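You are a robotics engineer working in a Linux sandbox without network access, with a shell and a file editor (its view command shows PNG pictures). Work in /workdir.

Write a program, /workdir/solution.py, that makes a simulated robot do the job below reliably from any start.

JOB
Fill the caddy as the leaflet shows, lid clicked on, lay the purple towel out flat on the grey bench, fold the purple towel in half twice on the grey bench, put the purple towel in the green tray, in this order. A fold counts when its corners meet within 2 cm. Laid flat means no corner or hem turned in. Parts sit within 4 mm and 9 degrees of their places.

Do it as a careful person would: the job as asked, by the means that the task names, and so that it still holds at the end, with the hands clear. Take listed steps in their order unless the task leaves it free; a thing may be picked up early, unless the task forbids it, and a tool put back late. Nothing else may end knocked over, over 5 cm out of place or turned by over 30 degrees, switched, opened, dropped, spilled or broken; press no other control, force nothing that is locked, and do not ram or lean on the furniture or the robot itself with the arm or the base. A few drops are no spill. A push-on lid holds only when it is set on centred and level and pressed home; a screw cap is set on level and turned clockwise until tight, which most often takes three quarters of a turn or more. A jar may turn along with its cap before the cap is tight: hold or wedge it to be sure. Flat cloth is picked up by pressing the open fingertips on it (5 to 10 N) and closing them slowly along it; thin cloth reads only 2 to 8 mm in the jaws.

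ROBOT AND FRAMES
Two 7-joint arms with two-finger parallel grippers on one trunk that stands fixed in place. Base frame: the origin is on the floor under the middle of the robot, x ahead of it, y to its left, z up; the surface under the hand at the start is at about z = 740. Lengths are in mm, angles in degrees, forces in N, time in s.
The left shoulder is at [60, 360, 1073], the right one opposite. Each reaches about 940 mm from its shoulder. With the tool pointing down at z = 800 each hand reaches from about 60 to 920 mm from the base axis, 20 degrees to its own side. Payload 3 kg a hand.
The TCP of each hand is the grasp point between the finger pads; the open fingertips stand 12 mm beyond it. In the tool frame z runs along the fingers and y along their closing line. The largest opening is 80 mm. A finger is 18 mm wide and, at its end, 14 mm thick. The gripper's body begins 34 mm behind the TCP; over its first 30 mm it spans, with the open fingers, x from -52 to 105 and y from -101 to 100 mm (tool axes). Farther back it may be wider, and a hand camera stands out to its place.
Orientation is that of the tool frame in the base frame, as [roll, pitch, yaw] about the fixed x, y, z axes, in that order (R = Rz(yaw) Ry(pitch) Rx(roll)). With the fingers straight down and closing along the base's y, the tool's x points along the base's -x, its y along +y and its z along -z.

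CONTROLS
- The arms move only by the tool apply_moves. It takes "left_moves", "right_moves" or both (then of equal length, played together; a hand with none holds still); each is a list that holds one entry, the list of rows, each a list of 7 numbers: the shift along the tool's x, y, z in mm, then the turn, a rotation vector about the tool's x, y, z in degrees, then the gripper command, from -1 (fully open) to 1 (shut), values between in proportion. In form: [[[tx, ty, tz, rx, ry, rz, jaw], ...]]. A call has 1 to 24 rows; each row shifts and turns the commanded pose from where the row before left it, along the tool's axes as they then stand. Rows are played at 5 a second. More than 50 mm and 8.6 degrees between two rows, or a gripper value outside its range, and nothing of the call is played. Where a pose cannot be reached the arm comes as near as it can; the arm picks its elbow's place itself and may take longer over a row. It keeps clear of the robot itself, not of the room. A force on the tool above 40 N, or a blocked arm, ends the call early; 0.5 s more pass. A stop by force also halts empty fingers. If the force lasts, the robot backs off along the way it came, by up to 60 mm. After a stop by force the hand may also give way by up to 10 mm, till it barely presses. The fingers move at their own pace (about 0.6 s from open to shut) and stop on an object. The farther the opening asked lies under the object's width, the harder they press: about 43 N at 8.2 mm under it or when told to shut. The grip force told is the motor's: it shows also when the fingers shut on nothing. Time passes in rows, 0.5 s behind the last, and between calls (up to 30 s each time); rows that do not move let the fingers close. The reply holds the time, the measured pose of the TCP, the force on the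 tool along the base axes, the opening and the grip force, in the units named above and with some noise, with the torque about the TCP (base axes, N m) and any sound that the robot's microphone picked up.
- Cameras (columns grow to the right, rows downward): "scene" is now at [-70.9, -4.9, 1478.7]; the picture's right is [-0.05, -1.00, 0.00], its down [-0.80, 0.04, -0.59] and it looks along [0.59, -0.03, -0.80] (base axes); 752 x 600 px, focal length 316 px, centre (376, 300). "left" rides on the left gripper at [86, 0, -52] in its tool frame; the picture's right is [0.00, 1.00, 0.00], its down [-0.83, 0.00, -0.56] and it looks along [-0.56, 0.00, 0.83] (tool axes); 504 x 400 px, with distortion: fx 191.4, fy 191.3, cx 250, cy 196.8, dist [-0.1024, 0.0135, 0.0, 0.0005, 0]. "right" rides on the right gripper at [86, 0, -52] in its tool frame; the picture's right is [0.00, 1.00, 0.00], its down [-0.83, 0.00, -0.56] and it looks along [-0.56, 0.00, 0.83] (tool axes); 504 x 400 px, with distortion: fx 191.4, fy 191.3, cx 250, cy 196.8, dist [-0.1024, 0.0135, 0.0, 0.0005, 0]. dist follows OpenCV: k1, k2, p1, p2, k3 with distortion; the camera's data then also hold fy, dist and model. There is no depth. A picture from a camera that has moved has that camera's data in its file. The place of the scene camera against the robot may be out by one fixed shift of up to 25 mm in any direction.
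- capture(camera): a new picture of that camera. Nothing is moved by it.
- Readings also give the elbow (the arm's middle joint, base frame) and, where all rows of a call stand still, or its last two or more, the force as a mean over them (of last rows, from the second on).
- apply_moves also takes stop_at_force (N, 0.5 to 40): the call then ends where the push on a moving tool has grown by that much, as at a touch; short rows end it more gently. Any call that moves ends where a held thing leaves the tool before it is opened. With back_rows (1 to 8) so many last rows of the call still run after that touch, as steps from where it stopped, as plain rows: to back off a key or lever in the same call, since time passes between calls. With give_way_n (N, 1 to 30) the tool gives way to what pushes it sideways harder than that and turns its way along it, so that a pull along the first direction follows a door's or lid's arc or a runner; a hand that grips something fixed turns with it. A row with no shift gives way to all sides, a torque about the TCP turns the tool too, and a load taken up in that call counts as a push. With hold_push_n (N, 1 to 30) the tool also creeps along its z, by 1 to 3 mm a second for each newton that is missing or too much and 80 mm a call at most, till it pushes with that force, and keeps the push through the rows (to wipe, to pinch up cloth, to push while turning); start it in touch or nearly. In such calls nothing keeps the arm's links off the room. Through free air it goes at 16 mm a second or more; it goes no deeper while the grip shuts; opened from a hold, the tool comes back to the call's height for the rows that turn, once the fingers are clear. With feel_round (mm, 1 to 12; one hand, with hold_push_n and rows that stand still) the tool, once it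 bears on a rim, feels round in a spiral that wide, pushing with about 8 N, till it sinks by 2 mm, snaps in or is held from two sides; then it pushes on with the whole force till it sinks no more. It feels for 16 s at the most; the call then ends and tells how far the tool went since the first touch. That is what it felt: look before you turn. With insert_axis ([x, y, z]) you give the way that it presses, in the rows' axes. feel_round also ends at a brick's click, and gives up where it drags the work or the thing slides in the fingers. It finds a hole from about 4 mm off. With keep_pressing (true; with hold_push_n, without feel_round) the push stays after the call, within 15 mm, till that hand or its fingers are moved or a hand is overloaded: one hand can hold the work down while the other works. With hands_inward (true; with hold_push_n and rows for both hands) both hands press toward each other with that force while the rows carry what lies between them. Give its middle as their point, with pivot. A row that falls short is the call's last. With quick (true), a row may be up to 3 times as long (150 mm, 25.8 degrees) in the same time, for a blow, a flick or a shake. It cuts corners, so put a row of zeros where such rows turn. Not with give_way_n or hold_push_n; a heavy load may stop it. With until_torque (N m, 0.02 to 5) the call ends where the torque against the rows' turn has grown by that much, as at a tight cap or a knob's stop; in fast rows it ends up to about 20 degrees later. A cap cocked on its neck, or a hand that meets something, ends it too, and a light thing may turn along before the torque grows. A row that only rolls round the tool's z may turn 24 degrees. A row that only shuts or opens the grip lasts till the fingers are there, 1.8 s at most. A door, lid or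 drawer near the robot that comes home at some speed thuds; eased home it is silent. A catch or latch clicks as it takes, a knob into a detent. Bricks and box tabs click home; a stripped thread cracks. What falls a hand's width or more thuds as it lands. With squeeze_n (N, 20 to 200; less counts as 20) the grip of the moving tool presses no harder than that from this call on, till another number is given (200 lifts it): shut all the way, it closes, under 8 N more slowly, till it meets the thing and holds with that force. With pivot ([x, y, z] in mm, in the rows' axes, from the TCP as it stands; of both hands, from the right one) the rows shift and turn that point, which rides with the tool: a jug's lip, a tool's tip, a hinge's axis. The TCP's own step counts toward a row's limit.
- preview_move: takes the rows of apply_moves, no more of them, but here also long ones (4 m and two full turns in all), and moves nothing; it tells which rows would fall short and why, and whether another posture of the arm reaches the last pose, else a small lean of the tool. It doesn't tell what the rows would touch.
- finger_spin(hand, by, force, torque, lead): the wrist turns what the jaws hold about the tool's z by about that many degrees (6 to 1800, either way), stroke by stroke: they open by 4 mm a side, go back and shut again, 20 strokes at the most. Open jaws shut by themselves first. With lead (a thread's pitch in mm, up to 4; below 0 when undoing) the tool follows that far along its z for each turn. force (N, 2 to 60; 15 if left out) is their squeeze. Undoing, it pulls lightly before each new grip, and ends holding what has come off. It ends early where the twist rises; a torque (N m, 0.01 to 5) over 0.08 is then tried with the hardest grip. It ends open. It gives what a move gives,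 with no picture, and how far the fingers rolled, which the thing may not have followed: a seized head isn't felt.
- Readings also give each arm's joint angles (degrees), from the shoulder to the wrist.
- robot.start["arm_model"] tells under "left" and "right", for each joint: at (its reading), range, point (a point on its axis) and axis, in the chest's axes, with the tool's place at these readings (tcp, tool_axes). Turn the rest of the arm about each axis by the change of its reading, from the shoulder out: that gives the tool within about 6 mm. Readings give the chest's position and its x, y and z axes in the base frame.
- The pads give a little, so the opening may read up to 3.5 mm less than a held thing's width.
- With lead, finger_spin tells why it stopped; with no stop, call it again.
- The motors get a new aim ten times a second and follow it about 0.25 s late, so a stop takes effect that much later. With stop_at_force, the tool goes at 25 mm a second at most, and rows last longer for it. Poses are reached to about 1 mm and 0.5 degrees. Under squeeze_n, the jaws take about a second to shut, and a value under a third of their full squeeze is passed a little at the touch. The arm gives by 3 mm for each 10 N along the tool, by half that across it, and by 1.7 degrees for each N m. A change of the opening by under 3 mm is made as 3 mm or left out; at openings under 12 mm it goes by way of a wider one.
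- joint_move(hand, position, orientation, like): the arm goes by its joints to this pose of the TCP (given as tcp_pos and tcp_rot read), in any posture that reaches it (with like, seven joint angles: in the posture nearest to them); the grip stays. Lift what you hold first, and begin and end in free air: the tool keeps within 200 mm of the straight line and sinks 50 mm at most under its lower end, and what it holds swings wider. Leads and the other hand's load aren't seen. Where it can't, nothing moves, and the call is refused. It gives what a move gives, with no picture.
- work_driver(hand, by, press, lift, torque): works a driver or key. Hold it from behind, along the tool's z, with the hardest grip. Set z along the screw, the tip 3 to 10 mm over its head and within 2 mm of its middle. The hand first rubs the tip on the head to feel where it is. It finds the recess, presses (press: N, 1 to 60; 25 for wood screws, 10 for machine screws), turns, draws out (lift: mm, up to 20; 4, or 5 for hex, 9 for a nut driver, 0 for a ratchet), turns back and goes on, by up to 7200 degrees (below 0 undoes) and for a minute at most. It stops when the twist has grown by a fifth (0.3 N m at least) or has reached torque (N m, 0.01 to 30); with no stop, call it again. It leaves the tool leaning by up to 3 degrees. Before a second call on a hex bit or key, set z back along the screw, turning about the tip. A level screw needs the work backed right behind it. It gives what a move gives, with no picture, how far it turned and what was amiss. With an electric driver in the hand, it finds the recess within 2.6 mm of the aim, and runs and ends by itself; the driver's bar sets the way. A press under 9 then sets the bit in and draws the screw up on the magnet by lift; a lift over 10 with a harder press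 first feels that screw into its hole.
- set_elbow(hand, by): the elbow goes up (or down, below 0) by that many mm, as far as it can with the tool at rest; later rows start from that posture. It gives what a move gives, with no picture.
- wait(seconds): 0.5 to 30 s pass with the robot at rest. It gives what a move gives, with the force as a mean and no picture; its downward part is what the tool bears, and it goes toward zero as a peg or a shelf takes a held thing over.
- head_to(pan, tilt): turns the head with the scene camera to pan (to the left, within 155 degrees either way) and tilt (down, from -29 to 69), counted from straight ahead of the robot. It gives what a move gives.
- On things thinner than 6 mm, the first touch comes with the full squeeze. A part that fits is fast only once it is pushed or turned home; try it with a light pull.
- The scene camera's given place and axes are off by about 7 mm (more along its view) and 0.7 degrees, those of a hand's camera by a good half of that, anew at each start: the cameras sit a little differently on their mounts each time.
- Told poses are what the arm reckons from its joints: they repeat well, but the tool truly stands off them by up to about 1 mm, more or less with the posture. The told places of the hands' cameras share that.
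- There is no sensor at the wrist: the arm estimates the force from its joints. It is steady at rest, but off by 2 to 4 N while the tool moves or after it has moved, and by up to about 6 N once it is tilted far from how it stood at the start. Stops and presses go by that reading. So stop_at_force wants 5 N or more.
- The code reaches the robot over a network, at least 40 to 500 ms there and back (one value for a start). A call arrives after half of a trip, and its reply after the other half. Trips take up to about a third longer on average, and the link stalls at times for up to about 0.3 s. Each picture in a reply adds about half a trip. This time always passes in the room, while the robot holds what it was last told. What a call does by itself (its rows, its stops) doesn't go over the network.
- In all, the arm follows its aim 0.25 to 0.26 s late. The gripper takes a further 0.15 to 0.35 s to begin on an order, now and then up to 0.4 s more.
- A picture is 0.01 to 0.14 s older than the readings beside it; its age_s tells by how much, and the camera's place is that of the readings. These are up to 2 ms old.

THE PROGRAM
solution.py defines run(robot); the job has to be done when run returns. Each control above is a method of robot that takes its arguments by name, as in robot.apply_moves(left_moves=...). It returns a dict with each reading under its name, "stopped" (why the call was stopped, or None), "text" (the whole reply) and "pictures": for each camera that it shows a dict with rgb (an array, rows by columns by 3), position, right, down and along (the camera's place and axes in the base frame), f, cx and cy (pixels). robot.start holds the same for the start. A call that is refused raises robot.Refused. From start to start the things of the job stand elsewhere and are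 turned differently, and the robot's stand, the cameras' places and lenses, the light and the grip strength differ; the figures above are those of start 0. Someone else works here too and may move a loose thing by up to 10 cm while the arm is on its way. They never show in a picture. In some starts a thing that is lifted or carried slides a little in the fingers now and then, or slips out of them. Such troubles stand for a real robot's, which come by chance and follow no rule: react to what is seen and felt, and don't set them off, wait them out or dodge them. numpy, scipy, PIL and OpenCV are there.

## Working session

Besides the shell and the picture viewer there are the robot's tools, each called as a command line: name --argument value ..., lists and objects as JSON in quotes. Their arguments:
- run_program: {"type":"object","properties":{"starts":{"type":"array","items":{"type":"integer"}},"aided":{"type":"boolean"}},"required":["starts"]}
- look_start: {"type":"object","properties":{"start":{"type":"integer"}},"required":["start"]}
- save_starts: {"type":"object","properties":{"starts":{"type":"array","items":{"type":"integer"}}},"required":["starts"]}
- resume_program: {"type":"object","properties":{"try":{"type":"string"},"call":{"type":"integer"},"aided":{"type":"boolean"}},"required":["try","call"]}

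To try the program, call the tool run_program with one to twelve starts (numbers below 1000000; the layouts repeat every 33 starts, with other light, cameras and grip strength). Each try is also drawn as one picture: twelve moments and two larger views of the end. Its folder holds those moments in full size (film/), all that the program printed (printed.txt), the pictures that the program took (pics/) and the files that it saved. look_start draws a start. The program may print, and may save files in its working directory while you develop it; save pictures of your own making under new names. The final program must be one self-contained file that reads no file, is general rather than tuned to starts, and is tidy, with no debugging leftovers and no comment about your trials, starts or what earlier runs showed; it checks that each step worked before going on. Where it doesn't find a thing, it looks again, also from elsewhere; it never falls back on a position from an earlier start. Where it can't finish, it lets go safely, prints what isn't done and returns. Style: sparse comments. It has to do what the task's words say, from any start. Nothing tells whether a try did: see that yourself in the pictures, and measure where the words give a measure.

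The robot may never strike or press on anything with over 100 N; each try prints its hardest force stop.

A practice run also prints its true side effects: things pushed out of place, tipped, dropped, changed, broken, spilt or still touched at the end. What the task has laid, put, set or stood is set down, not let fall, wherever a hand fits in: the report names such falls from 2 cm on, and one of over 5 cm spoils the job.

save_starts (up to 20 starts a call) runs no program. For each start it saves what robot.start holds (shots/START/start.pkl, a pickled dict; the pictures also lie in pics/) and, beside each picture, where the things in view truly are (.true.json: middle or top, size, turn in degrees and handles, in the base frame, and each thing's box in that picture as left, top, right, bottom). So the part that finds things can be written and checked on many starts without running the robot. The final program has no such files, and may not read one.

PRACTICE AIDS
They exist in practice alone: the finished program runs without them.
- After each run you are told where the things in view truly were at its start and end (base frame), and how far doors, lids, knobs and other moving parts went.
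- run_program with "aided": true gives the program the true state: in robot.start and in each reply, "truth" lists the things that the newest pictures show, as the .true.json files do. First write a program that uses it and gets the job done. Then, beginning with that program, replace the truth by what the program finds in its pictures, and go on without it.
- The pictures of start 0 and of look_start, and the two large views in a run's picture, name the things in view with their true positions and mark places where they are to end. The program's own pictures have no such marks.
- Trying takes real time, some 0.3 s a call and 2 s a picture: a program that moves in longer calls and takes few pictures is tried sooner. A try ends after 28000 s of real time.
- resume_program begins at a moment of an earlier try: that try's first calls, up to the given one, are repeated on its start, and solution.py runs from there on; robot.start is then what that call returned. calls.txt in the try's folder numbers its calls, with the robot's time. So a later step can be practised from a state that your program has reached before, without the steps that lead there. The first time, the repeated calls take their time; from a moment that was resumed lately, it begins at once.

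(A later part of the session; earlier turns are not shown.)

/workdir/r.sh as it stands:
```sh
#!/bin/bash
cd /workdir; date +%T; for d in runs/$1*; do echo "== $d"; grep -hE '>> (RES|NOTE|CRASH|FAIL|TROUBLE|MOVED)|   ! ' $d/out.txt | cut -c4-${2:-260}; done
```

resume_program --try "053_start34" --call 38 --aided true

```text
start 34: the program ran to its end; ended at 112 s after 17 calls; force stops 0; side effects: none; picture: runs/084_start34/film.png
truly, at the start (base frame, mm): hand cream jar middle [460.0, -186.0, 765.0], turned -140.0 degrees; nail oil bottle middle [390.0, -272.0, 781.0], turned 7.0 degrees; sanding block middle [296.0, -214.0, 760.0], turned -22.0 degrees; nail file middle [316.0, -275.0, 805.0], turned -90.0 degrees; cuticle stick middle [317.0, -312.0, 805.0], turned -90.0 degrees; dotting pen middle [318.0, -352.0, 806.0], turned -90.0 degrees; dusting brush middle [474.0, -287.0, 787.0], turned 163.0 degrees; cream jar lid middle [388.0, -213.0, 754.0], turned -90.0 degrees; purple towel middle [444.0, 48.0, 754.0], its own corners [[460.0, 60.0, 743.0], [557.0, -28.0, 746.0], [390.0, -109.0, 743.0], [325.0, 146.0, 743.0]], 48% lying open; grey bench top [648.0, 52.0, 740.0], turned -90.0 degrees; green tray top [421.0, 373.0, 744.0], turned -103.0 degrees; wooden caddy middle [558.0, -253.0, 762.0], turned -90.0 degrees; caddy work board middle [453.0, -253.0, 755.0], turned -90.0 degrees; caddy leaflet middle [795.0, 15.0, 873.0], turned -105.0 degrees; green tray middle [421.0, 373.0, 749.0], turned -103.0 degrees; pink t-shirt middle [762.0, 486.0, 775.0], its own corners (two of the hem, then the upper outer ends) [[786.0, 426.0, 741.0], [739.0, 476.0, 741.0], [772.0, 593.0, 741.0], [800.0, 510.0, 741.0]], the middle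 of its top edge [783.0, 502.0, 817.0], 17% lying open
truly, at the end (base frame, mm): hand cream jar middle [460.0, -186.0, 765.0], turned -140.0 degrees; nail oil bottle middle [390.0, -272.0, 781.0], turned 7.0 degrees; sanding block middle [296.0, -214.0, 760.0], turned -22.0 degrees; nail file middle [316.0, -275.0, 805.0], turned -90.0 degrees; cuticle stick middle [317.0, -312.0, 805.0], turned -90.0 degrees; dotting pen middle [318.0, -352.0, 806.0], turned -90.0 degrees; dusting brush middle [474.0, -287.0, 787.0], turned 163.0 degrees; cream jar lid middle [388.0, -213.0, 754.0], turned -90.0 degrees; purple towel middle [443.0, 42.0, 746.0], its own corners [[344.0, 177.0, 743.0], [386.0, -99.0, 743.0], [395.0, -112.0, 743.0], [347.0, 160.0, 749.0]], 52% lying open; grey bench top [648.0, 52.0, 740.0], turned -90.0 degrees; green tray top [421.0, 373.0, 744.0], turned -103.0 degrees; wooden caddy middle [558.0, -253.0, 762.0], turned -90.0 degrees; caddy work board middle [453.0, -253.0, 755.0], turned -90.0 degrees; green tray middle [421.0, 373.0, 749.0], turned -103.0 degrees; caddy leaflet middle [795.0, 15.0, 873.0], turned -105.0 degrees; pink t-shirt middle [762.0, 486.0, 775.0], its own corners (two of the hem, then the upper outer ends) [[786.0, 426.0, 741.0], [739.0, 476.0, 741.0], [772.0, 593.0, 741.0], [800.0, 510.0, 741.0]], the middle of its top edge [783.0, 502.0, 817.0], 17% lying open
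```

resume_program --try "053_start34" --call 38 --aided true

```text
start 34: the program ran to its end; ended at 115 s after 17 calls; force stops 0; side effects: none; picture: runs/085_start34/film.png
truly, at the start (base frame, mm): hand cream jar middle [460.0, -186.0, 765.0], turned -140.0 degrees; nail oil bottle middle [390.0, -272.0, 781.0], turned 7.0 degrees; sanding block middle [296.0, -214.0, 760.0], turned -22.0 degrees; nail file middle [316.0, -275.0, 805.0], turned -90.0 degrees; cuticle stick middle [317.0, -312.0, 805.0], turned -90.0 degrees; dotting pen middle [318.0, -352.0, 806.0], turned -90.0 degrees; dusting brush middle [474.0, -287.0, 787.0], turned 163.0 degrees; cream jar lid middle [388.0, -213.0, 754.0], turned -90.0 degrees; purple towel middle [444.0, 48.0, 754.0], its own corners [[460.0, 60.0, 743.0], [557.0, -28.0, 746.0], [390.0, -109.0, 743.0], [325.0, 146.0, 743.0]], 48% lying open; grey bench top [648.0, 52.0, 740.0], turned -90.0 degrees; green tray top [421.0, 373.0, 744.0], turned -103.0 degrees; wooden caddy middle [558.0, -253.0, 762.0], turned -90.0 degrees; caddy work board middle [453.0, -253.0, 755.0], turned -90.0 degrees; caddy leaflet middle [795.0, 15.0, 873.0], turned -105.0 degrees; green tray middle [421.0, 373.0, 749.0], turned -103.0 degrees; pink t-shirt middle [762.0, 486.0, 775.0], its own corners (two of the hem, then the upper outer ends) [[786.0, 426.0, 741.0], [739.0, 476.0, 741.0], [772.0, 593.0, 741.0], [800.0, 510.0, 741.0]], the middle of its top edge [783.0, 502.0, 817.0], 17% lying open
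truly, at the end (base frame, mm): hand cream jar middle [460.0, -186.0, 765.0], turned -140.0 degrees; nail oil bottle middle [390.0, -272.0, 781.0], turned 7.0 degrees; sanding block middle [296.0, -214.0, 760.0], turned -22.0 degrees; nail file middle [316.0, -275.0, 805.0], turned -90.0 degrees; cuticle stick middle [317.0, -312.0, 805.0], turned -90.0 degrees; dotting pen middle [318.0, -352.0, 806.0], turned -90.0 degrees; dusting brush middle [474.0, -287.0, 787.0], turned 163.0 degrees; cream jar lid middle [388.0, -213.0, 754.0], turned -90.0 degrees; purple towel middle [432.0, 43.0, 746.0], its own corners [[346.0, 184.0, 743.0], [361.0, -93.0, 743.0], [357.0, -100.0, 747.0], [358.0, 177.0, 749.0]], 52% lying open; grey bench top [648.0, 52.0, 740.0], turned -90.0 degrees; green tray top [421.0, 373.0, 744.0], turned -103.0 degrees; wooden caddy middle [558.0, -253.0, 762.0], turned -90.0 degrees; caddy work board middle [453.0, -253.0, 755.0], turned -90.0 degrees; green tray middle [421.0, 373.0, 749.0], turned -103.0 degrees; caddy leaflet middle [795.0, 15.0, 873.0], turned -105.0 degrees; pink t-shirt middle [762.0, 486.0, 775.0], its own corners (two of the hem, then the upper outer ends) [[786.0, 426.0, 741.0], [739.0, 476.0, 741.0], [772.0, 593.0, 741.0], [800.0, 510.0, 741.0]], the middle of its top edge [783.0, 502.0, 817.0], 17% lying open
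```

resume_program --try "053_start34" --call 38 --aided true

```text
start 34: the program ran to its end; ended at 112 s after 17 calls; force stops 0; side effects: none; picture: runs/086_start34/film.png
truly, at the start (base frame, mm): hand cream jar middle [460.0, -186.0, 765.0], turned -140.0 degrees; nail oil bottle middle [390.0, -272.0, 781.0], turned 7.0 degrees; sanding block middle [296.0, -214.0, 760.0], turned -22.0 degrees; nail file middle [316.0, -275.0, 805.0], turned -90.0 degrees; cuticle stick middle [317.0, -312.0, 805.0], turned -90.0 degrees; dotting pen middle [318.0, -352.0, 806.0], turned -90.0 degrees; dusting brush middle [474.0, -287.0, 787.0], turned 163.0 degrees; cream jar lid middle [388.0, -213.0, 754.0], turned -90.0 degrees; purple towel middle [444.0, 48.0, 754.0], its own corners [[460.0, 60.0, 743.0], [557.0, -28.0, 746.0], [390.0, -109.0, 743.0], [325.0, 146.0, 743.0]], 48% lying open; grey bench top [648.0, 52.0, 740.0], turned -90.0 degrees; green tray top [421.0, 373.0, 744.0], turned -103.0 degrees; wooden caddy middle [558.0, -253.0, 762.0], turned -90.0 degrees; caddy work board middle [453.0, -253.0, 755.0], turned -90.0 degrees; caddy leaflet middle [795.0, 15.0, 873.0], turned -105.0 degrees; green tray middle [421.0, 373.0, 749.0], turned -103.0 degrees; pink t-shirt middle [762.0, 486.0, 775.0], its own corners (two of the hem, then the upper outer ends) [[786.0, 426.0, 741.0], [739.0, 476.0, 741.0], [772.0, 593.0, 741.0], [800.0, 510.0, 741.0]], the middle of its top edge [783.0, 502.0, 817.0], 17% lying open
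truly, at the end (base frame, mm): hand cream jar middle [460.0, -186.0, 765.0], turned -140.0 degrees; nail oil bottle middle [390.0, -272.0, 781.0], turned 7.0 degrees; sanding block middle [296.0, -214.0, 760.0], turned -22.0 degrees; nail file middle [316.0, -275.0, 805.0], turned -90.0 degrees; cuticle stick middle [317.0, -312.0, 805.0], turned -90.0 degrees; dotting pen middle [318.0, -352.0, 806.0], turned -90.0 degrees; dusting brush middle [474.0, -287.0, 787.0], turned 163.0 degrees; cream jar lid middle [388.0, -213.0, 754.0], turned -90.0 degrees; purple towel middle [426.0, 46.0, 746.0], its own corners [[350.0, 194.0, 743.0], [345.0, -81.0, 744.0], [354.0, -101.0, 743.0], [347.0, 174.0, 748.0]], 52% lying open; grey bench top [648.0, 52.0, 740.0], turned -90.0 degrees; green tray top [421.0, 373.0, 744.0], turned -103.0 degrees; wooden caddy middle [558.0, -253.0, 762.0], turned -90.0 degrees; caddy work board middle [453.0, -253.0, 755.0], turned -90.0 degrees; green tray middle [421.0, 373.0, 749.0], turned -103.0 degrees; caddy leaflet middle [795.0, 15.0, 873.0], turned -105.0 degrees; pink t-shirt middle [762.0, 486.0, 775.0], its own corners (two of the hem, then the upper outer ends) [[786.0, 426.0, 741.0], [739.0, 476.0, 741.0], [772.0, 593.0, 741.0], [800.0, 510.0, 741.0]], the middle of its top edge [783.0, 502.0, 817.0], 17% lying open
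```

```bash
cd /workdir; ./r.sh '08[456]' 300; grep -h GAPS runs/08[456]*/out.txt
```

```text
08:46:43
== runs/084_start34
RES {phi:9} hang R[-11,-13,20] L[-12,-20,19] | R[6,-12] L[-11,-20] Ax319 | R[7,-12] L[0,-18] Ax362 held R[8,-13] L[2,-17] Ax383 back R[9,-13] L[2,-17] Ax375 END R[9,-13] L[3,-17] top 18
== runs/085_start34
RES {phi:9,e:-9.8,jy:2} hang R[-22,-13,20] L[2,-11,18] | R[-7,-6] L[6,-11] Ax316 | R[-6,-6] L[7,-11] Ax347 held R[-4,-7] L[13,-7] Ax367 back R[-4,-7] L[12,-7] Ax366 END R[-4,-7] L[12,-7] top 21
== runs/086_start34
RES {phi:9,e:-7,jy:-2} hang R[-6,-23,43] L[-3,-24,15] | R[9,-23] L[2,-27] Ax304 | R[8,-22] L[1,-27] Ax334 held R[9,-21] L[-4,-19] Ax354 back R[10,-21] L[-4,-19] Ax347 END R[9,-20] L[-3,-20] top 18
GAPS x pinch [4.4, 4.2]
GAPS x pinch [4.4, 4.2]
GAPS x pinch [4.4, 4.2]
```

```bash
cd /workdir && ls && wc -l src/*.py && cat src/70_towel.py
```

```text
__pycache__
dev
mk.sh
pics
r.sh
res.sh
runs
shots
solution.py
src
start0
sum.py
tab.py
truth.pkl
  223 src/10_core.py
  106 src/20_rig.py
  202 src/30_view.py
  182 src/40_room.py
   57 src/45_search.py
   75 src/50_parts.py
  494 src/60_filling.py
  324 src/70_towel.py
   28 src/80_job.py
 1691 total


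# ---------------------------------------------------------------- the towel

LENGTH, WIDTH = 335.0, 278.0
PURPLE, GREEN = (268, 22, 0.17), (140, 32, 0.11)
FROM_HEM, FROM_SIDE = 19.5, 22.0
# The inner layer of the second fold has the shorter way; pinching askew in the first fold shifts it to make up for that.
SKEW = 11.0


class Patch:
    """The outline of something flat, anticlockwise and in steps of 2 mm, with the smallest box round it."""

    def __init__(self, view, blob, z):
        self.view, self.z = view, z
        edge = view.on_level(outline(blob), z)
        edge = ndimage.gaussian_filter1d(edge, 1.0, axis=0, mode="wrap")
        edge = edge if cv2.contourArea(edge.astype(np.float32), True) > 0 else edge[::-1]
        edge = np.vstack([edge, edge[:1]])
        run = vec(0, np.cumsum(np.linalg.norm(np.diff(edge, axis=0), axis=1)))
        self.edge = np.stack([np.interp(np.arange(0, run[-1], 2), run, axis) for axis in edge.T], 1)
        self.frame(wrap(cv2.minAreaRect(self.edge.astype(np.float32))[2], 90))

    def frame(self, yaw):
        self.yaw, self.axes = yaw, yawed(yaw)[:2, :2]
        local = self.edge @ self.axes
        self.low, self.high = np.percentile(local, 2, axis=0), np.percentile(local, 98, axis=0)
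        self.size, self.centre = self.high - self.low, self.axes @ (self.low + self.high) / 2
        return self

    def side(self, outward, offset=0.0):
        """Where the outline is met on going outward from the middle, or from a point that is offset from it."""
        start = self.centre + offset
        along = (self.edge - start) @ outward
        near = (np.abs((self.edge - start) @ across(outward)) < 30) & (along > 0)
        return start + outward * (np.median(along[near]) if near.any() else along.max())

    def ledge(self, outward, offset):
        """How wide a band of a lower layer shows along this side; it lies in the upper one's shade."""
        start = self.centre + offset
        near = (np.abs((self.edge - start) @ across(outward)) < 25) & ((self.edge - start) @ outward > 0)
        if not near.any():
            return 0.0
        insets = np.arange(1, 36, 0.5)
        points = ndimage.uniform_filter1d(self.edge, 15, axis=0, mode="wrap")[near, None] - insets[:, None] * outward
        light = np.log(self.view.sample(self.view.rgb, self.view.pixels(np.dstack([points, np.full(points.shape[:2], self.z)]))).mean((0, 2)))
        rise = light[8:] - light[:-8]
        return float(insets[rise.argmax() + 4]) if rise.max() > 0.06 and rise.argmax() > 0 else 0.0

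    def bluntness(self):
        """How far the outline stays away from the corners of its box."""
        local = self.edge @ self.axes
        return max(np.linalg.norm(local - corner, axis=1).min() for corner in itertools.product(*zip(self.low, self.high)))

    def corners(self):
        """For each square corner: how far along the outline it lies, its point, and the heading that halves it."""
        ahead, behind = (np.roll(self.edge, k, 0) - self.edge for k in (-16, 16))
        angles = np.degrees(np.arctan2(behind[:, 1], behind[:, 0]) - np.arctan2(ahead[:, 1], ahead[:, 0])) % 360
        found = []
        for i in np.flatnonzero((angles == ndimage.minimum_filter1d(angles, 31, mode="wrap")) & (np.abs(angles - 90) < 35)):
            arms = [self.edge.take(i + sense * np.arange(4, 22), 0, mode="wrap") for sense in (1, -1)]
            ways = [unit(arm[-6:].mean(0) - arm[:6].mean(0)) for arm in arms]
            if abs(ways[0] @ ways[1]) < 0.6:
                normals = np.array([across(way) for way in ways])
                point = np.linalg.solve(normals, [arm.mean(0) @ normal for arm, normal in zip(arms, normals)])
                if norm(point - self.edge[i]) < 10:
                    found.append((2.0 * i, point, heading(ways[0] + ways[1])))
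        return found

    def near_corners(self):
        """The left and the right corner of a short hem that lies open towards the robot, or None."""
        pairs = []
        for (start, left, left_inward), (end, right, right_inward) in itertools.permutations(self.corners(), 2):
            excess, askew = (end - start) % (2 * len(self.edge)) - WIDTH, wrap(heading(left - right) - 90)
            if abs(excess) < 30 and norm(left - right) > 180 and abs(askew) < 60:
                pairs.append((abs(excess) + abs(askew) / 3, (left, left_inward), (right, right_inward)))
        return min(pairs, key=lambda pair: pair[0])[1:] if pairs else None


def leaning(pose, way, lean):
    """The pose with the hand's body tipped towards a way, so that the fingers point back."""
    return Pose(pose.p, turn(vec(lean * across(way), 0)) @ pose.R)


class Folding:
    """Spreads the towel beside the board, folds it twice and draws it into the tray."""

    def __init__(self, rig, room):
        self.rig, self.room, self.hands = rig, room, (rig.left, rig.right)
        board = room.floors["board"].hull
        self.near, self.board_edge = board[:, 0].min() + 5, board[:, 1].max()
        self.middle = self.board_edge + 18 + WIDTH / 2
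        self.towel = self.tray = None
        self.steady = False

    def choose_lane(self):
        """Between the board and the tray, and not too near the right shoulder."""
        spare = self.see_tray().edge[:, 1].min() - self.board_edge - WIDTH
        wish = max(30, self.rig.right.chain.shoulder[1] + 150 - self.board_edge)
        self.middle = self.board_edge + max(8, min(wish, spare - 36)) + WIDTH / 2

    # -------- looking

    def observe(self, hand, colour, centre, height, level):
        """The outline of the largest thing of a colour, looking again until the whole of it shows."""
        self.room.park(self.hands[hand is self.rig.left])
        for step in ((0, 0), (0, 0), (0, 120), (100, -60), (0, 0)):
            eye = vec(centre + step, BENCH + height)
            view = self.room.look_from(hand, [eye_at(eye, down(yaw, 20)) for yaw in (0, -25 * hand.chain.side)])
            for blob in blobs(view.coloured(*colour), 1500)[:1]:
                patch = Patch(view, blob, BENCH + level)
                around = patch.centre + 1.06 * (patch.edge - patch.centre)
                if view.shows(np.c_[around, np.full(len(around), BENCH + level)]).all():
                    return patch
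                centre = patch.centre
            height = min(height + 60, 440)
        return None

    def see_towel(self, centre, height=340, level=5, hand=None):
        before, self.towel = self.towel, self.observe(hand or self.rig.right, PURPLE, centre, height, level)
        if self.towel is None:
            raise Trouble("the towel is not to be seen")
        self.steady = before is not None and norm(before.centre - self.towel.centre) + norm(before.size - self.towel.size) < 5
        return self.towel

    def see_tray(self):
        centre = self.tray.centre if self.tray else vec(self.near + 165, self.middle + 330)
        for height in (330, 420):
            tray = self.observe(self.rig.left, GREEN, centre, height, 17)
            if tray and np.abs(np.sort(tray.size) - [210, 250]).max() < 18:
                self.tray = tray
                return tray
        raise Trouble("the tray is not to be seen")

    def unmoved(self, hand):
        """Whether the towel's edge still runs past this hand where it was seen."""
        view, edge = hand.look(), self.towel.edge
        normals = np.array([unit(across(step)) for step in np.roll(edge, -4, 0) - np.roll(edge, 4, 0)])
        close = np.linalg.norm(edge - view.tool.p[:2], axis=1) < 85
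        for inset in (10, -14):
            points = np.c_[edge + inset * normals, np.full(len(edge), BENCH + 6)][close]
            points = points[view.shows(points)]
            if len(points) > 10 and abs(view.sample(view.coloured(*PURPLE), view.pixels(points)[None]).mean() - (inset > 0)) > 0.4:
                return False
        return True

    # -------- holding

    @staticmethod
    def above(hand, pose, height):
        """A pose that much higher, and far enough from the shoulder for the elbow's range."""
        away = pose.p[:2] - hand.chain.shoulder[:2]
        return pose.shifted(vec(unit(away) * max(0, 340 - norm(away)), height))

    def pinch(self, strokes, opening, least, push=7.5):
        """Presses the open fingers on the cloth, closes them slowly while each hand goes through its stroke, and lifts a little."""
        for hand in self.hands:
            if hand not in strokes:
                self.room.park(hand)
        for hand, (first, last) in reversed(strokes.items()):
            hand.jaws(opening)
            self.room.travel(hand, self.above(hand, first, 80), [first.shifted(20 * UP), first, last])
        if not (self.steady or all(self.unmoved(hand) for hand in strokes)):
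            raise Slip
        self.rig.move({hand: [first.shifted(20 * UP), first] for hand, (first, _) in strokes.items()}, mm=25)
        shares = vec(np.zeros(4), np.linspace(0, 1, int(opening / 3.3))[1:], 1, 1)
        ways = {hand: [(first.nudged(share * first.offset_to(last)).shifted(0.1 * (i % 2) * first.R[:, 0]), opening * (1 - share))
                       for i, share in enumerate(shares)] for hand, (first, last) in strokes.items()}
        if self.rig.move(ways, hold_push_n=push)["stopped"]:
            self.rig.move({hand: [(hand.aim, 0)] * 3 for hand in strokes})
        self.carry({hand: [hand.aim.at_height(BENCH + 48)] for hand in strokes}, 15, least)

    @staticmethod
    def scoop(edge, inward, depth, opening, leans, level, gap):
        """A stroke in which one finger pins the cloth that far in, while the other sweeps its edge up against it."""
        upright = Pose(vec(edge + depth * inward, BENCH + level), down(wrap(heading(across(inward)), 180)))
        side = np.sign(upright.R[:2, 1] @ inward)
        return [leaning(upright, inward, -lean) * Pose([0, -side * width / 2, -TIP]) for lean, width in zip(leans, (opening, gap))]

    def carry(self, ways, mm, least=1.3):
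        if self.rig.move(ways, mm=mm)["stopped"] or any(hand.gap < least for hand in ways):
            raise Slip

    def let_go(self, hands, opening):
        self.rig.move({hand: [(hand.aim, opening)] * 3 + [self.above(hand, hand.aim, 70)] for hand in hands}, mm=25)

    def abreast(self, stations):
        """Ways for both hands along the towel's sides; a station is an x, a height and a lean towards the far side."""
        # The left hand also tips outward, to keep the wrists apart.
        turns = down(-90, -7), down(np.copysign(90, self.rig.right.yaw))
        return {hand: [leaning(Pose([x, self.middle + hand.chain.side * (WIDTH / 2 - FROM_SIDE + 2), BENCH + z], R), toward(0), lean)
                       for x, z, lean in stations] for hand, R in zip(self.hands, turns)}

    def trail(self, hand):
        """Lays the towel down by the one corner that is held, so that its hems come into view."""
        side = hand.chain.side
        way = [(330, -30, 1160), (300, -15, 1110), (35, 115, BENCH + 22)]
        hand.move(*[Pose([self.near + x, self.middle + side * y, z], down(-60 * side)) for x, y, z in way], mm=25)
        self.let_go([hand], 45)

    def recover(self):
        """Sets down whatever the fingers still hold."""
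        holding = [hand for hand in self.hands if hand.opening == 0 and hand.gap > 1.3]
        for hand in self.hands:
            if hand not in holding:
                hand.move((self.above(hand, hand.aim, 40), 45))
                self.room.park(hand)
        if len(holding) == 1 and holding[0].aim.p[2] > BENCH + 130:
            self.trail(holding[0])
        elif holding:
            self.rig.move({hand: [hand.aim.at_height(BENCH + 30)] for hand in holding}, mm=20)
            self.let_go(holding, 45)

    def attempt(self, step, *things):
        try:
            step(*things)
            return True
        except Slip:
            self.recover()
            return False

    # -------- the steps

    def lies_flat(self, towel):
        return np.abs(towel.size - [LENGTH + 2, WIDTH + 1]).max() < 10 and towel.bluntness() < 18 and area(towel.edge) > 0.95 * LENGTH * WIDTH

    def spread(self, towel):
        """Hangs the towel by its near corners and drapes it on the bench from the far side."""
        corners = towel.near_corners()
        if corners is None:
            return self.shake_out(towel)
        strokes = {}
        for hand, (point, inward) in zip(self.hands, corners):
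            ahead = inward + 45 * hand.chain.side
            along = ahead - 90 * hand.chain.side
            strokes[hand] = [Pose(vec(point + FROM_HEM * toward(ahead) + FROM_SIDE * toward(along), BENCH + 19), down(along))] * 2
        for push in (4.5, 3.5, 5.5, 2.5) if abs(towel.size[0] - LENGTH / 2) < 25 else (7.5,):
            self.pinch(strokes, 40, 3.0, push)
            if max(hand.gap for hand in self.hands) < 5.4:
                break
            self.rig.move({hand: [hand.aim.at_height(BENCH + 21)] + [(hand.aim.at_height(BENCH + 21), 40)] * 3 for hand in self.hands}, mm=15)
            self.steady = True
        else:
            raise Slip
        x = self.near + 50
        self.carry(self.abreast([(x + 130, 355, 0), (x + 322, 355, 0)]), 32)
        self.carry(self.abreast([(x + 305, 310, 0), (x + 250, 287, 0), (x, 45, 20)]), 20)
        self.rig.move({hand: [(hand.aim, 60)] * 3 for hand in self.hands})
        self.rig.move(self.abreast([(x - 7, 32, 15), (x - 52, 25, 15)]), mm=15)
        self.rig.move({hand: [self.above(hand, hand.aim, 70)] for hand in self.hands}, mm=25)

    def shake_out(self, towel):
        """Where no hem lies open: draws the towel out by one corner, or by its nearest point."""
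        tip = towel.edge[towel.edge[:, 0].argmin()]
        _, point, inward = min(towel.corners(), key=lambda corner: corner[1][0], default=(0, tip, heading(towel.centre - tip)))
        hand = self.hands[int(point[1] < towel.centre[1])]
        self.pinch({hand: [Pose(vec(point + 30 * toward(inward), BENCH + 19), down(wrap(inward + 90, 180)))] * 2}, 40, 3.0)
        self.trail(hand)

    def fold_across(self, towel, shifts):
        """Lifts the towel by the middle of its sides, lays the two hanging halves down on each other and smooths the fold."""
        ahead, strokes = towel.axes[:, 0], {}
        for hand, shift in zip(self.hands, shifts):
            outward = hand.chain.side * towel.axes[:, 1]
            hems = [towel.side(sense * ahead, 95 * outward) for sense in (1, -1)]
            point = towel.side(outward) - FROM_SIDE * outward + ((np.mean(hems, axis=0) - towel.centre) @ ahead + shift) * ahead
            strokes[hand] = [Pose(vec(point, BENCH + 19), down(towel.yaw - 90 - SKEW))] * 2
        self.pinch(strokes, 45, 3.0)
        x = self.near + 25
        self.carry(self.abreast([(self.near + LENGTH / 2, 190, 0), (x, 190, 15)]), 20)
        self.carry(self.abreast([(x + 2, 165, 15), (x + 8, 145, 15), (x + 30, 120, 15), (x + 80, 76, 18), (x + 138, 26, 22)]), 15)
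        self.rig.move({hand: [(hand.aim, opening) for opening in (13, 21, 30, 30, 30)] for hand in self.hands})
        self.rig.move(self.abreast([(x + 173, 28, 22), (x + 178, 75, 22), (x + 163, 150, 10)]), mm=12)

    def lay_and_fold(self):
        """Spreads the towel until it lies flat and folds it, and does both again while the hems do not meet well."""
        lane, half = vec(self.near + LENGTH / 2, self.middle), vec(self.near + 120, self.middle)
        # The near half comes to lie on top, where it has the shorter way.
        towel, shifts, folds = self.see_towel(lane), np.full(2, -9.5), 0
        for _ in range(16):
            if not self.lies_flat(towel):
                self.attempt(self.spread, towel)
            elif self.attempt(self.fold_across, towel, shifts):
                towel, folds = self.see_towel(half, 260, 8), folds + 1
                halved = np.all(np.abs(towel.size - [LENGTH / 2, WIDTH + 11]) < [7, 8]) and towel.bluntness() < 22
                if halved:
                    return towel
                continue
            towel = self.see_towel(lane)
        raise Trouble("the towel could not be laid flat and folded")

    def fold_along(self, towel):
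        """Carries the left end of the strip over to the right one."""
        hand, way = self.rig.right, -towel.axes[:, 1]
        end = towel.side(-way) - 4 * towel.axes[:, 0]
        self.pinch({hand: self.scoop(end, way, 30, 38, (6, 12), 12, 5)}, 38, 3.9)
        stations = [(70, 90, 0), (WIDTH / 2, 110, 5), (228, 90, 10), (253, 56, 12)]
        self.carry({hand: [leaning(Pose(vec(end + on * (way - 0.008 * towel.axes[:, 0]), BENCH + z), down(towel.yaw)), way, lean) for on, z, lean in stations]}, 20)
        hand.move(*[(hand.aim, 35)] * 3, hand.aim.shifted(vec(25 * way, 20)), hand.aim.shifted(vec(25 * way, 80)), mm=15)

    def draw_in(self, towel, tray):
        """Takes the pack by its second fold and draws it over the tray's rim."""
        hand, way, inward = self.rig.left, towel.axes[:, 1], tray.axes[:, 1]
        self.pinch({hand: self.scoop(towel.side(way), -way, 38, 52, (10, 25), 22, 10)}, 52, 6.5, 10)
        rim = tray.size[1] / 2
        stations = [(-rim, 60)] * bool((tray.centre - hand.aim.p[:2]) @ inward > rim) + [(0, 60), (48, 42)]
        self.carry({hand: [hand.aim.at_height(BENCH + 60)] + [Pose(vec(tray.centre + on * inward, BENCH + z), down(tray.yaw)) for on, z in stations]}, 18)
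        self.let_go([hand], 40)

    def run(self):
        self.choose_lane()
        towel = self.lay_and_fold()
        for _ in range(4):
            self.attempt(self.fold_along, towel)
            towel = self.see_towel(towel.centre - [0, 60], 260, 12)
            if towel.size[1] < WIDTH - 30:
                break
        for _ in range(3):
            self.attempt(self.draw_in, towel, self.see_tray())
            towel = self.see_towel(self.tray.centre, 300, 14, self.rig.left)
            if np.all(np.abs((towel.edge - self.tray.centre) @ self.tray.axes) < self.tray.size / 2):
                return
        raise Trouble("the towel does not lie in the tray")
```

```bash
cd /workdir && cat src/10_core.py src/20_rig.py src/80_job.py
```

```text
"""Fills the manicure caddy, then spreads, folds and puts away the purple towel. Lengths in mm, angles in degrees."""
import functools
import itertools

import cv2
import numpy as np
from scipy import ndimage
from scipy.spatial import ConvexHull
from scipy.spatial.transform import Rotation

BENCH = 740.0
UP = np.array([0.0, 0.0, 1.0])
TIP = 12.0


class Trouble(Exception):
    """A step cannot be finished."""


class Slip(Exception):
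    """What was to be held is not in the fingers."""


def say(*words):
    print(*words, flush=True)


# ---------------------------------------------------------------- geometry

def vec(*parts):
    return np.concatenate(parts, axis=None).astype(float)


def norm(v):
    return float(np.linalg.norm(v))


def unit(v):
    v = np.asarray(v, float)
    return v / max(norm(v), 1e-9)


def across(v):
    return np.array([-v[1], v[0]])


def heading(v):
    return float(np.degrees(np.arctan2(v[1], v[0])))


def toward(angle):
    return np.array([np.cos(np.radians(angle)), np.sin(np.radians(angle))])


def wrap(angle, period=360.0):
    return (angle + period / 2) % period - period / 2


def turn(rotvec):
    return cv2.Rodrigues(np.radians(np.asarray(rotvec, float)))[0]


def turn_of(R):
    sine = np.array([R[2, 1] - R[1, 2], R[0, 2] - R[2, 0], R[1, 0] - R[0, 1]]) / 2
    cosine = (np.trace(R) - 1) / 2
    if cosine < -0.9:
        return Rotation.from_matrix(R).as_rotvec(degrees=True)
    return np.degrees(np.arctan2(norm(sine), cosine)) * unit(sine)


def yawed(angle):
    return turn([0, 0, angle])


def down(yaw, pitch=0.0, roll=0.0):
    """Tool pointing down with its camera looking towards yaw; pitch lifts the camera's side."""
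    return yawed(yaw) @ np.diag([-1.0, 1.0, -1.0]) @ turn([0, pitch, 0]) @ turn([roll, 0, 0])


class Pose:
    def __init__(self, p, R=None):
        self.p = np.array(p, float)
        self.R = np.eye(3) if R is None else np.array(R, float)

    def __mul__(self, other):
        return Pose(self.p + self.R @ other.p, self.R @ other.R)

    def __call__(self, points):
        return np.asarray(points, float) @ self.R.T + self.p

    def inv(self):
        return Pose(-self.R.T @ self.p, self.R.T)

    def shifted(self, by):
        return Pose(self.p + by, self.R)

    def at_height(self, z):
        return Pose(vec(self.p[:2], z), self.R)

    def nudged(self, step):
        return Pose(self.p + step[:3], turn(step[3:]) @ self.R)

    def offset_to(self, other):
        return vec(other.p - self.p, turn_of(other.R @ self.R.T))

    def steps_to(self, other, n):
        whole = self.offset_to(other)
        return [self.nudged(whole * (i + 1) / n) for i in range(n)]

    def count_to(self, other, mm, degrees):
        whole = self.offset_to(other)
        return int(max(1, np.ceil(norm(whole[:3]) / mm), np.ceil(norm(whole[3:]) / degrees)))

    @property
    def tilt(self):
        return float(np.degrees(np.arccos(np.clip(self.R[2, 2], -1, 1))))


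def ring(radius, z, count=32):
    angles = np.arange(count) * 2 * np.pi / count
    return np.c_[radius * np.cos(angles), radius * np.sin(angles), np.full(count, z)]


def lathe(*profile):
    return np.vstack([ring(radius, z) for z, radius in profile])


def cuboid(half_x, half_y, *levels):
    return np.array([[x, y, z] for z in levels for x, y in ((half_x, half_y), (-half_x, half_y), (-half_x, -half_y), (half_x, -half_y))], float)


def lattice(*spans, step=7.0):
    axes = [np.linspace(low, high, int(np.ceil(abs(high - low) / step)) + 1) for low, high in spans]
    return np.stack(np.meshgrid(*axes), -1).reshape(-1, len(spans))


def hull_order(points):
    return cv2.convexHull(np.ascontiguousarray(points[:, :2], np.float32), returnPoints=False)[:, 0]


# ---------------------------------------------------------------- arms

class Chain:
    """Kinematics of one arm, for choosing postures and foreseeing where its elbow goes."""

    def __init__(self, model, chest):
        self.zero = np.array(model["at"], float)
        self.limits = np.array(model["range"], float)
        self.points = np.array(model["point"], float) + chest
        self.axes = np.array([unit(a) for a in model["axis"]])
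        self.tool = Pose(np.array(model["tcp"]) + chest, Rotation.from_matrix(np.array(model["tool_axes"]).T).as_matrix())
        self.shoulder = self.points[0]
        self.side = np.sign(self.shoulder[1])

    def forward(self, q):
        R, t = np.eye(3), np.zeros(3)
        points, axes = np.empty((7, 3)), np.empty((7, 3))
        for i in range(7):
            points[i], axes[i] = R @ self.points[i] + t, R @ self.axes[i]
            step = turn(axes[i] * (q[i] - self.zero[i]))
            R, t = step @ R, step @ (t - points[i]) + points[i]
        return Pose(t, R) * self.tool, points, axes

    def converge(self, q, goal, inward=None, rounds=2):
        """Smallest joint change to a pose; with inward, the elbow also stands that far in from the arm's plane."""
        q = np.array(q, float)
        side = vec(-self.side * across(unit(goal.p[:2] - self.shoulder[:2])), 0)
        for _ in range(rounds):
            tool, points, axes = self.forward(q)
            error = tool.offset_to(goal)
            jacobian = np.vstack([np.radians(np.cross(axes, tool.p - points).T), axes.T])
            if inward is not None:
                row = np.radians(np.cross(axes, points[3] - points) @ side) * (np.arange(7) < 3)
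                jacobian = np.vstack([jacobian, row])
                error = vec(error, inward - (points[3] - self.shoulder) @ side)
            if norm(error) < 0.05:
                break
            step = jacobian.T @ np.linalg.solve(jacobian @ jacobian.T + 1e-3 * np.eye(len(error)), error)
            q += step * min(1.0, 25 / np.abs(step).max())
        return q, norm(error)

    def posture(self, goal, inward):
        reach = goal.p[:2] - self.shoulder[:2]
        bearing = heading(reach)
        facing = heading(np.cross(goal.R[:, 1], UP))
        lean = np.clip((norm(reach) - 450) / 5, -30, 50)
        swing = np.degrees(np.arcsin(min(inward / 330, 1)))
        sense = np.sign(self.axes[0, 2])
        roll = (-self.side * -1 * (facing - bearing) + 209) % 360 - 209
        first = np.degrees(np.arctan2(swing, lean)) if swing else 0.0
        seeds = [[sense * bearing, lean, 0, 130, 0, 45, roll]]
        if swing:
            fold = wrap(first, 180)
            seeds.insert(0, [sense * bearing + fold, np.hypot(lean, swing) * (1 if abs(first) <= 90 else -1), -fold, 130, 0, 45, roll])
        found = []
        for seed in seeds:
            q, error = self.converge(seed, goal, inward, 14)
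            q[6] = (q[6] + 225) % 360 - 225
            if error < 0.5 and self.slack(q) > 0:
                found.append(q)
        return max(found, key=self.slack) if found else None

    def slack(self, q):
        return float(np.minimum(q - self.limits[:, 0], self.limits[:, 1] - q).min())

    def follow(self, q, poses):
        """The postures passed through on straight moves to these poses; None where that fails."""
        here, passed = self.forward(q)[0], [np.array(q, float)]
        for pose in poses:
            for step in here.steps_to(pose, here.count_to(pose, 40, 15)):
                q, error = self.converge(q, step, rounds=3)
                if error > 3:
                    return None
                passed.append(q)
            here = pose
        return passed

    def outermost(self, q):
        """The least y that the arm's links take up."""
        _, points, axes = self.forward(q)
        elbow = points[3, 1] - 75 * abs(axes[3, 1]) - 60
        wrist = points[4, 1] - 70 * abs(axes[5, 1]) - 55
        return min(elbow, wrist, points[6, 1] - 60)


class Hand:
    def __init__(self, rig, name):
        self.rig, self.name = rig, name
        self.chain = rig.chains[name]
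        self.aim = self.pose
        self.opening = 80.0 if self.gap > 78 else self.gap if self.grip < 5 else 0.0
        self.mount, self.casts = np.zeros(6), []
        self.load = np.empty((0, 3))

    def reading(self, key):
        return np.array(self.rig.state[f"{self.name}_{key}"], float)

    @property
    def pose(self):
        return Pose(self.reading("tcp_pos"), Rotation.from_euler("xyz", self.reading("tcp_rot"), degrees=True).as_matrix())

    @property
    def yaw(self):
        return heading(np.cross(self.aim.R[:, 1], UP))

    @property
    def gap(self):
        return float(self.reading("finger_gap"))

    @property
    def grip(self):
        return float(self.reading("grasp_force"))

    @property
    def force(self):
        return self.reading("wrist_force")

    @property
    def joints(self):
        return self.reading("joint angles")

    def move(self, *stations, **options):
        return self.rig.move({self: stations}, **options)

    def jaws(self, *openings, **options):
        return self.rig.move({self: [(self.aim, opening) for opening in openings]}, **options)

    def settle(self, goal, within=0.6):
        """Works off what friction in the joints leaves of a move."""
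        for _ in range(4):
            error = self.pose.offset_to(goal)
            if norm(error[:2]) < within and abs(error[2]) < 2 * within and norm(error[3:]) < within:
                break
            self.move(self.aim.nudged(0.6 * error))

    def look(self):
        return View(self.rig.call("capture", camera=self.name)["pictures"][self.name], self, self.pose, self.gap)

    def swing(self, goal, like):
        rotation = Rotation.from_matrix(goal.R).as_euler("xyz", degrees=True)
        try:
            reply = self.rig.call("joint_move", hand=self.name, position=goal.p.tolist(), orientation=rotation.tolist(), like=like.tolist())
        except self.rig.robot.Refused:
            return None
        self.aim = self.pose if reply["stopped"] else goal
        return reply


class Rig:
    def __init__(self, robot):
        self.robot, self.state = robot, robot.start
        chest = np.array(self.state["chest position"], float)
        self.chains = {name: Chain(self.state["arm_model"][name], chest) for name in ("left", "right")}
        self.left, self.right = Hand(self, "left"), Hand(self, "right")

    def call(self, control, **arguments):
        reply = getattr(self.robot, control)(**arguments)
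        if "left_tcp_pos" in reply:
            self.state = reply
        return reply

    def move(self, ways, mm=45.0, degrees=8.0, **options):
        """Leads hands through stations in step; a station is a pose, or a pose and an opening."""
        plans = {hand: [(hand.aim, hand.opening)] for hand in ways}
        for stations in zip(*ways.values()):
            goals = [s if isinstance(s, tuple) else (s, plans[hand][-1][1]) for hand, s in zip(ways, stations)]
            count = max(plans[hand][-1][0].count_to(goal[0], mm, degrees) for hand, goal in zip(ways, goals))
            for plan, (pose, opening) in zip(plans.values(), goals):
                plan += zip(plan[-1][0].steps_to(pose, count), np.linspace(plan[-1][1], opening, count + 1)[1:])
        heard = ""
        for first in range(0, len(plan) - 1, 24):
            rows = {}
            for hand, plan in plans.items():
                part = plan[first:first + 25]
                steps = [(before.inv() * after, opening) for (before, _), (after, opening) in zip(part, part[1:])]
                rows[f"{hand.name}_moves"] = [[vec(s.p, turn_of(s.R), np.clip(1 - opening / 40, -1, 1)).round(4).tolist() for s, opening in steps]]
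                hand.aim, hand.opening = part[-1]
            reply = self.call("apply_moves", **rows, **options)
            heard += reply["text"]
            if "out of reach" in reply["text"]:
                reply = dict(reply, stopped="out of reach")
            for hand in ways:
                if reply["stopped"]:
                    hand.aim = hand.pose
                elif "hold_push_n" in options:
                    hand.aim = Pose(hand.pose([0, 0, 0.3 * options["hold_push_n"]]), hand.aim.R)
            if reply["stopped"]:
                break
        return dict(reply, text=heard)


# ---------------------------------------------------------------- the job

def stand_clear(rig, room):
    """Sets down what a hand may still hold, and takes both hands away."""
    for hand in (rig.left, rig.right):
        try:
            if hand.opening == 0 and hand.gap > 1.3:
                hand.move(hand.aim.at_height(BENCH + 25), mm=5, stop_at_force=6)
                hand.move(*[(hand.aim, min(80, hand.gap + 20))] * 3, hand.aim.shifted(60 * UP))
            room.park(hand)
        except (Trouble, rig.robot.Refused):
            hand.move(hand.aim.at_height(max(hand.aim.p[2], BENCH + 200)))


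def run(robot):
    rig = Rig(robot)
    room = Room(rig)
    undone = []
    for name, stage in (("filling the caddy", Filling), ("folding the towel and putting it away", Folding)):
        stand_clear(rig, room)
        try:
            stage(rig, room).run()
        except (Trouble, robot.Refused) as trouble:
            undone.append(f"{name}: {trouble}")
    stand_clear(rig, room)
    say("Not done: " + "; ".join(undone) if undone else "Done.")
```

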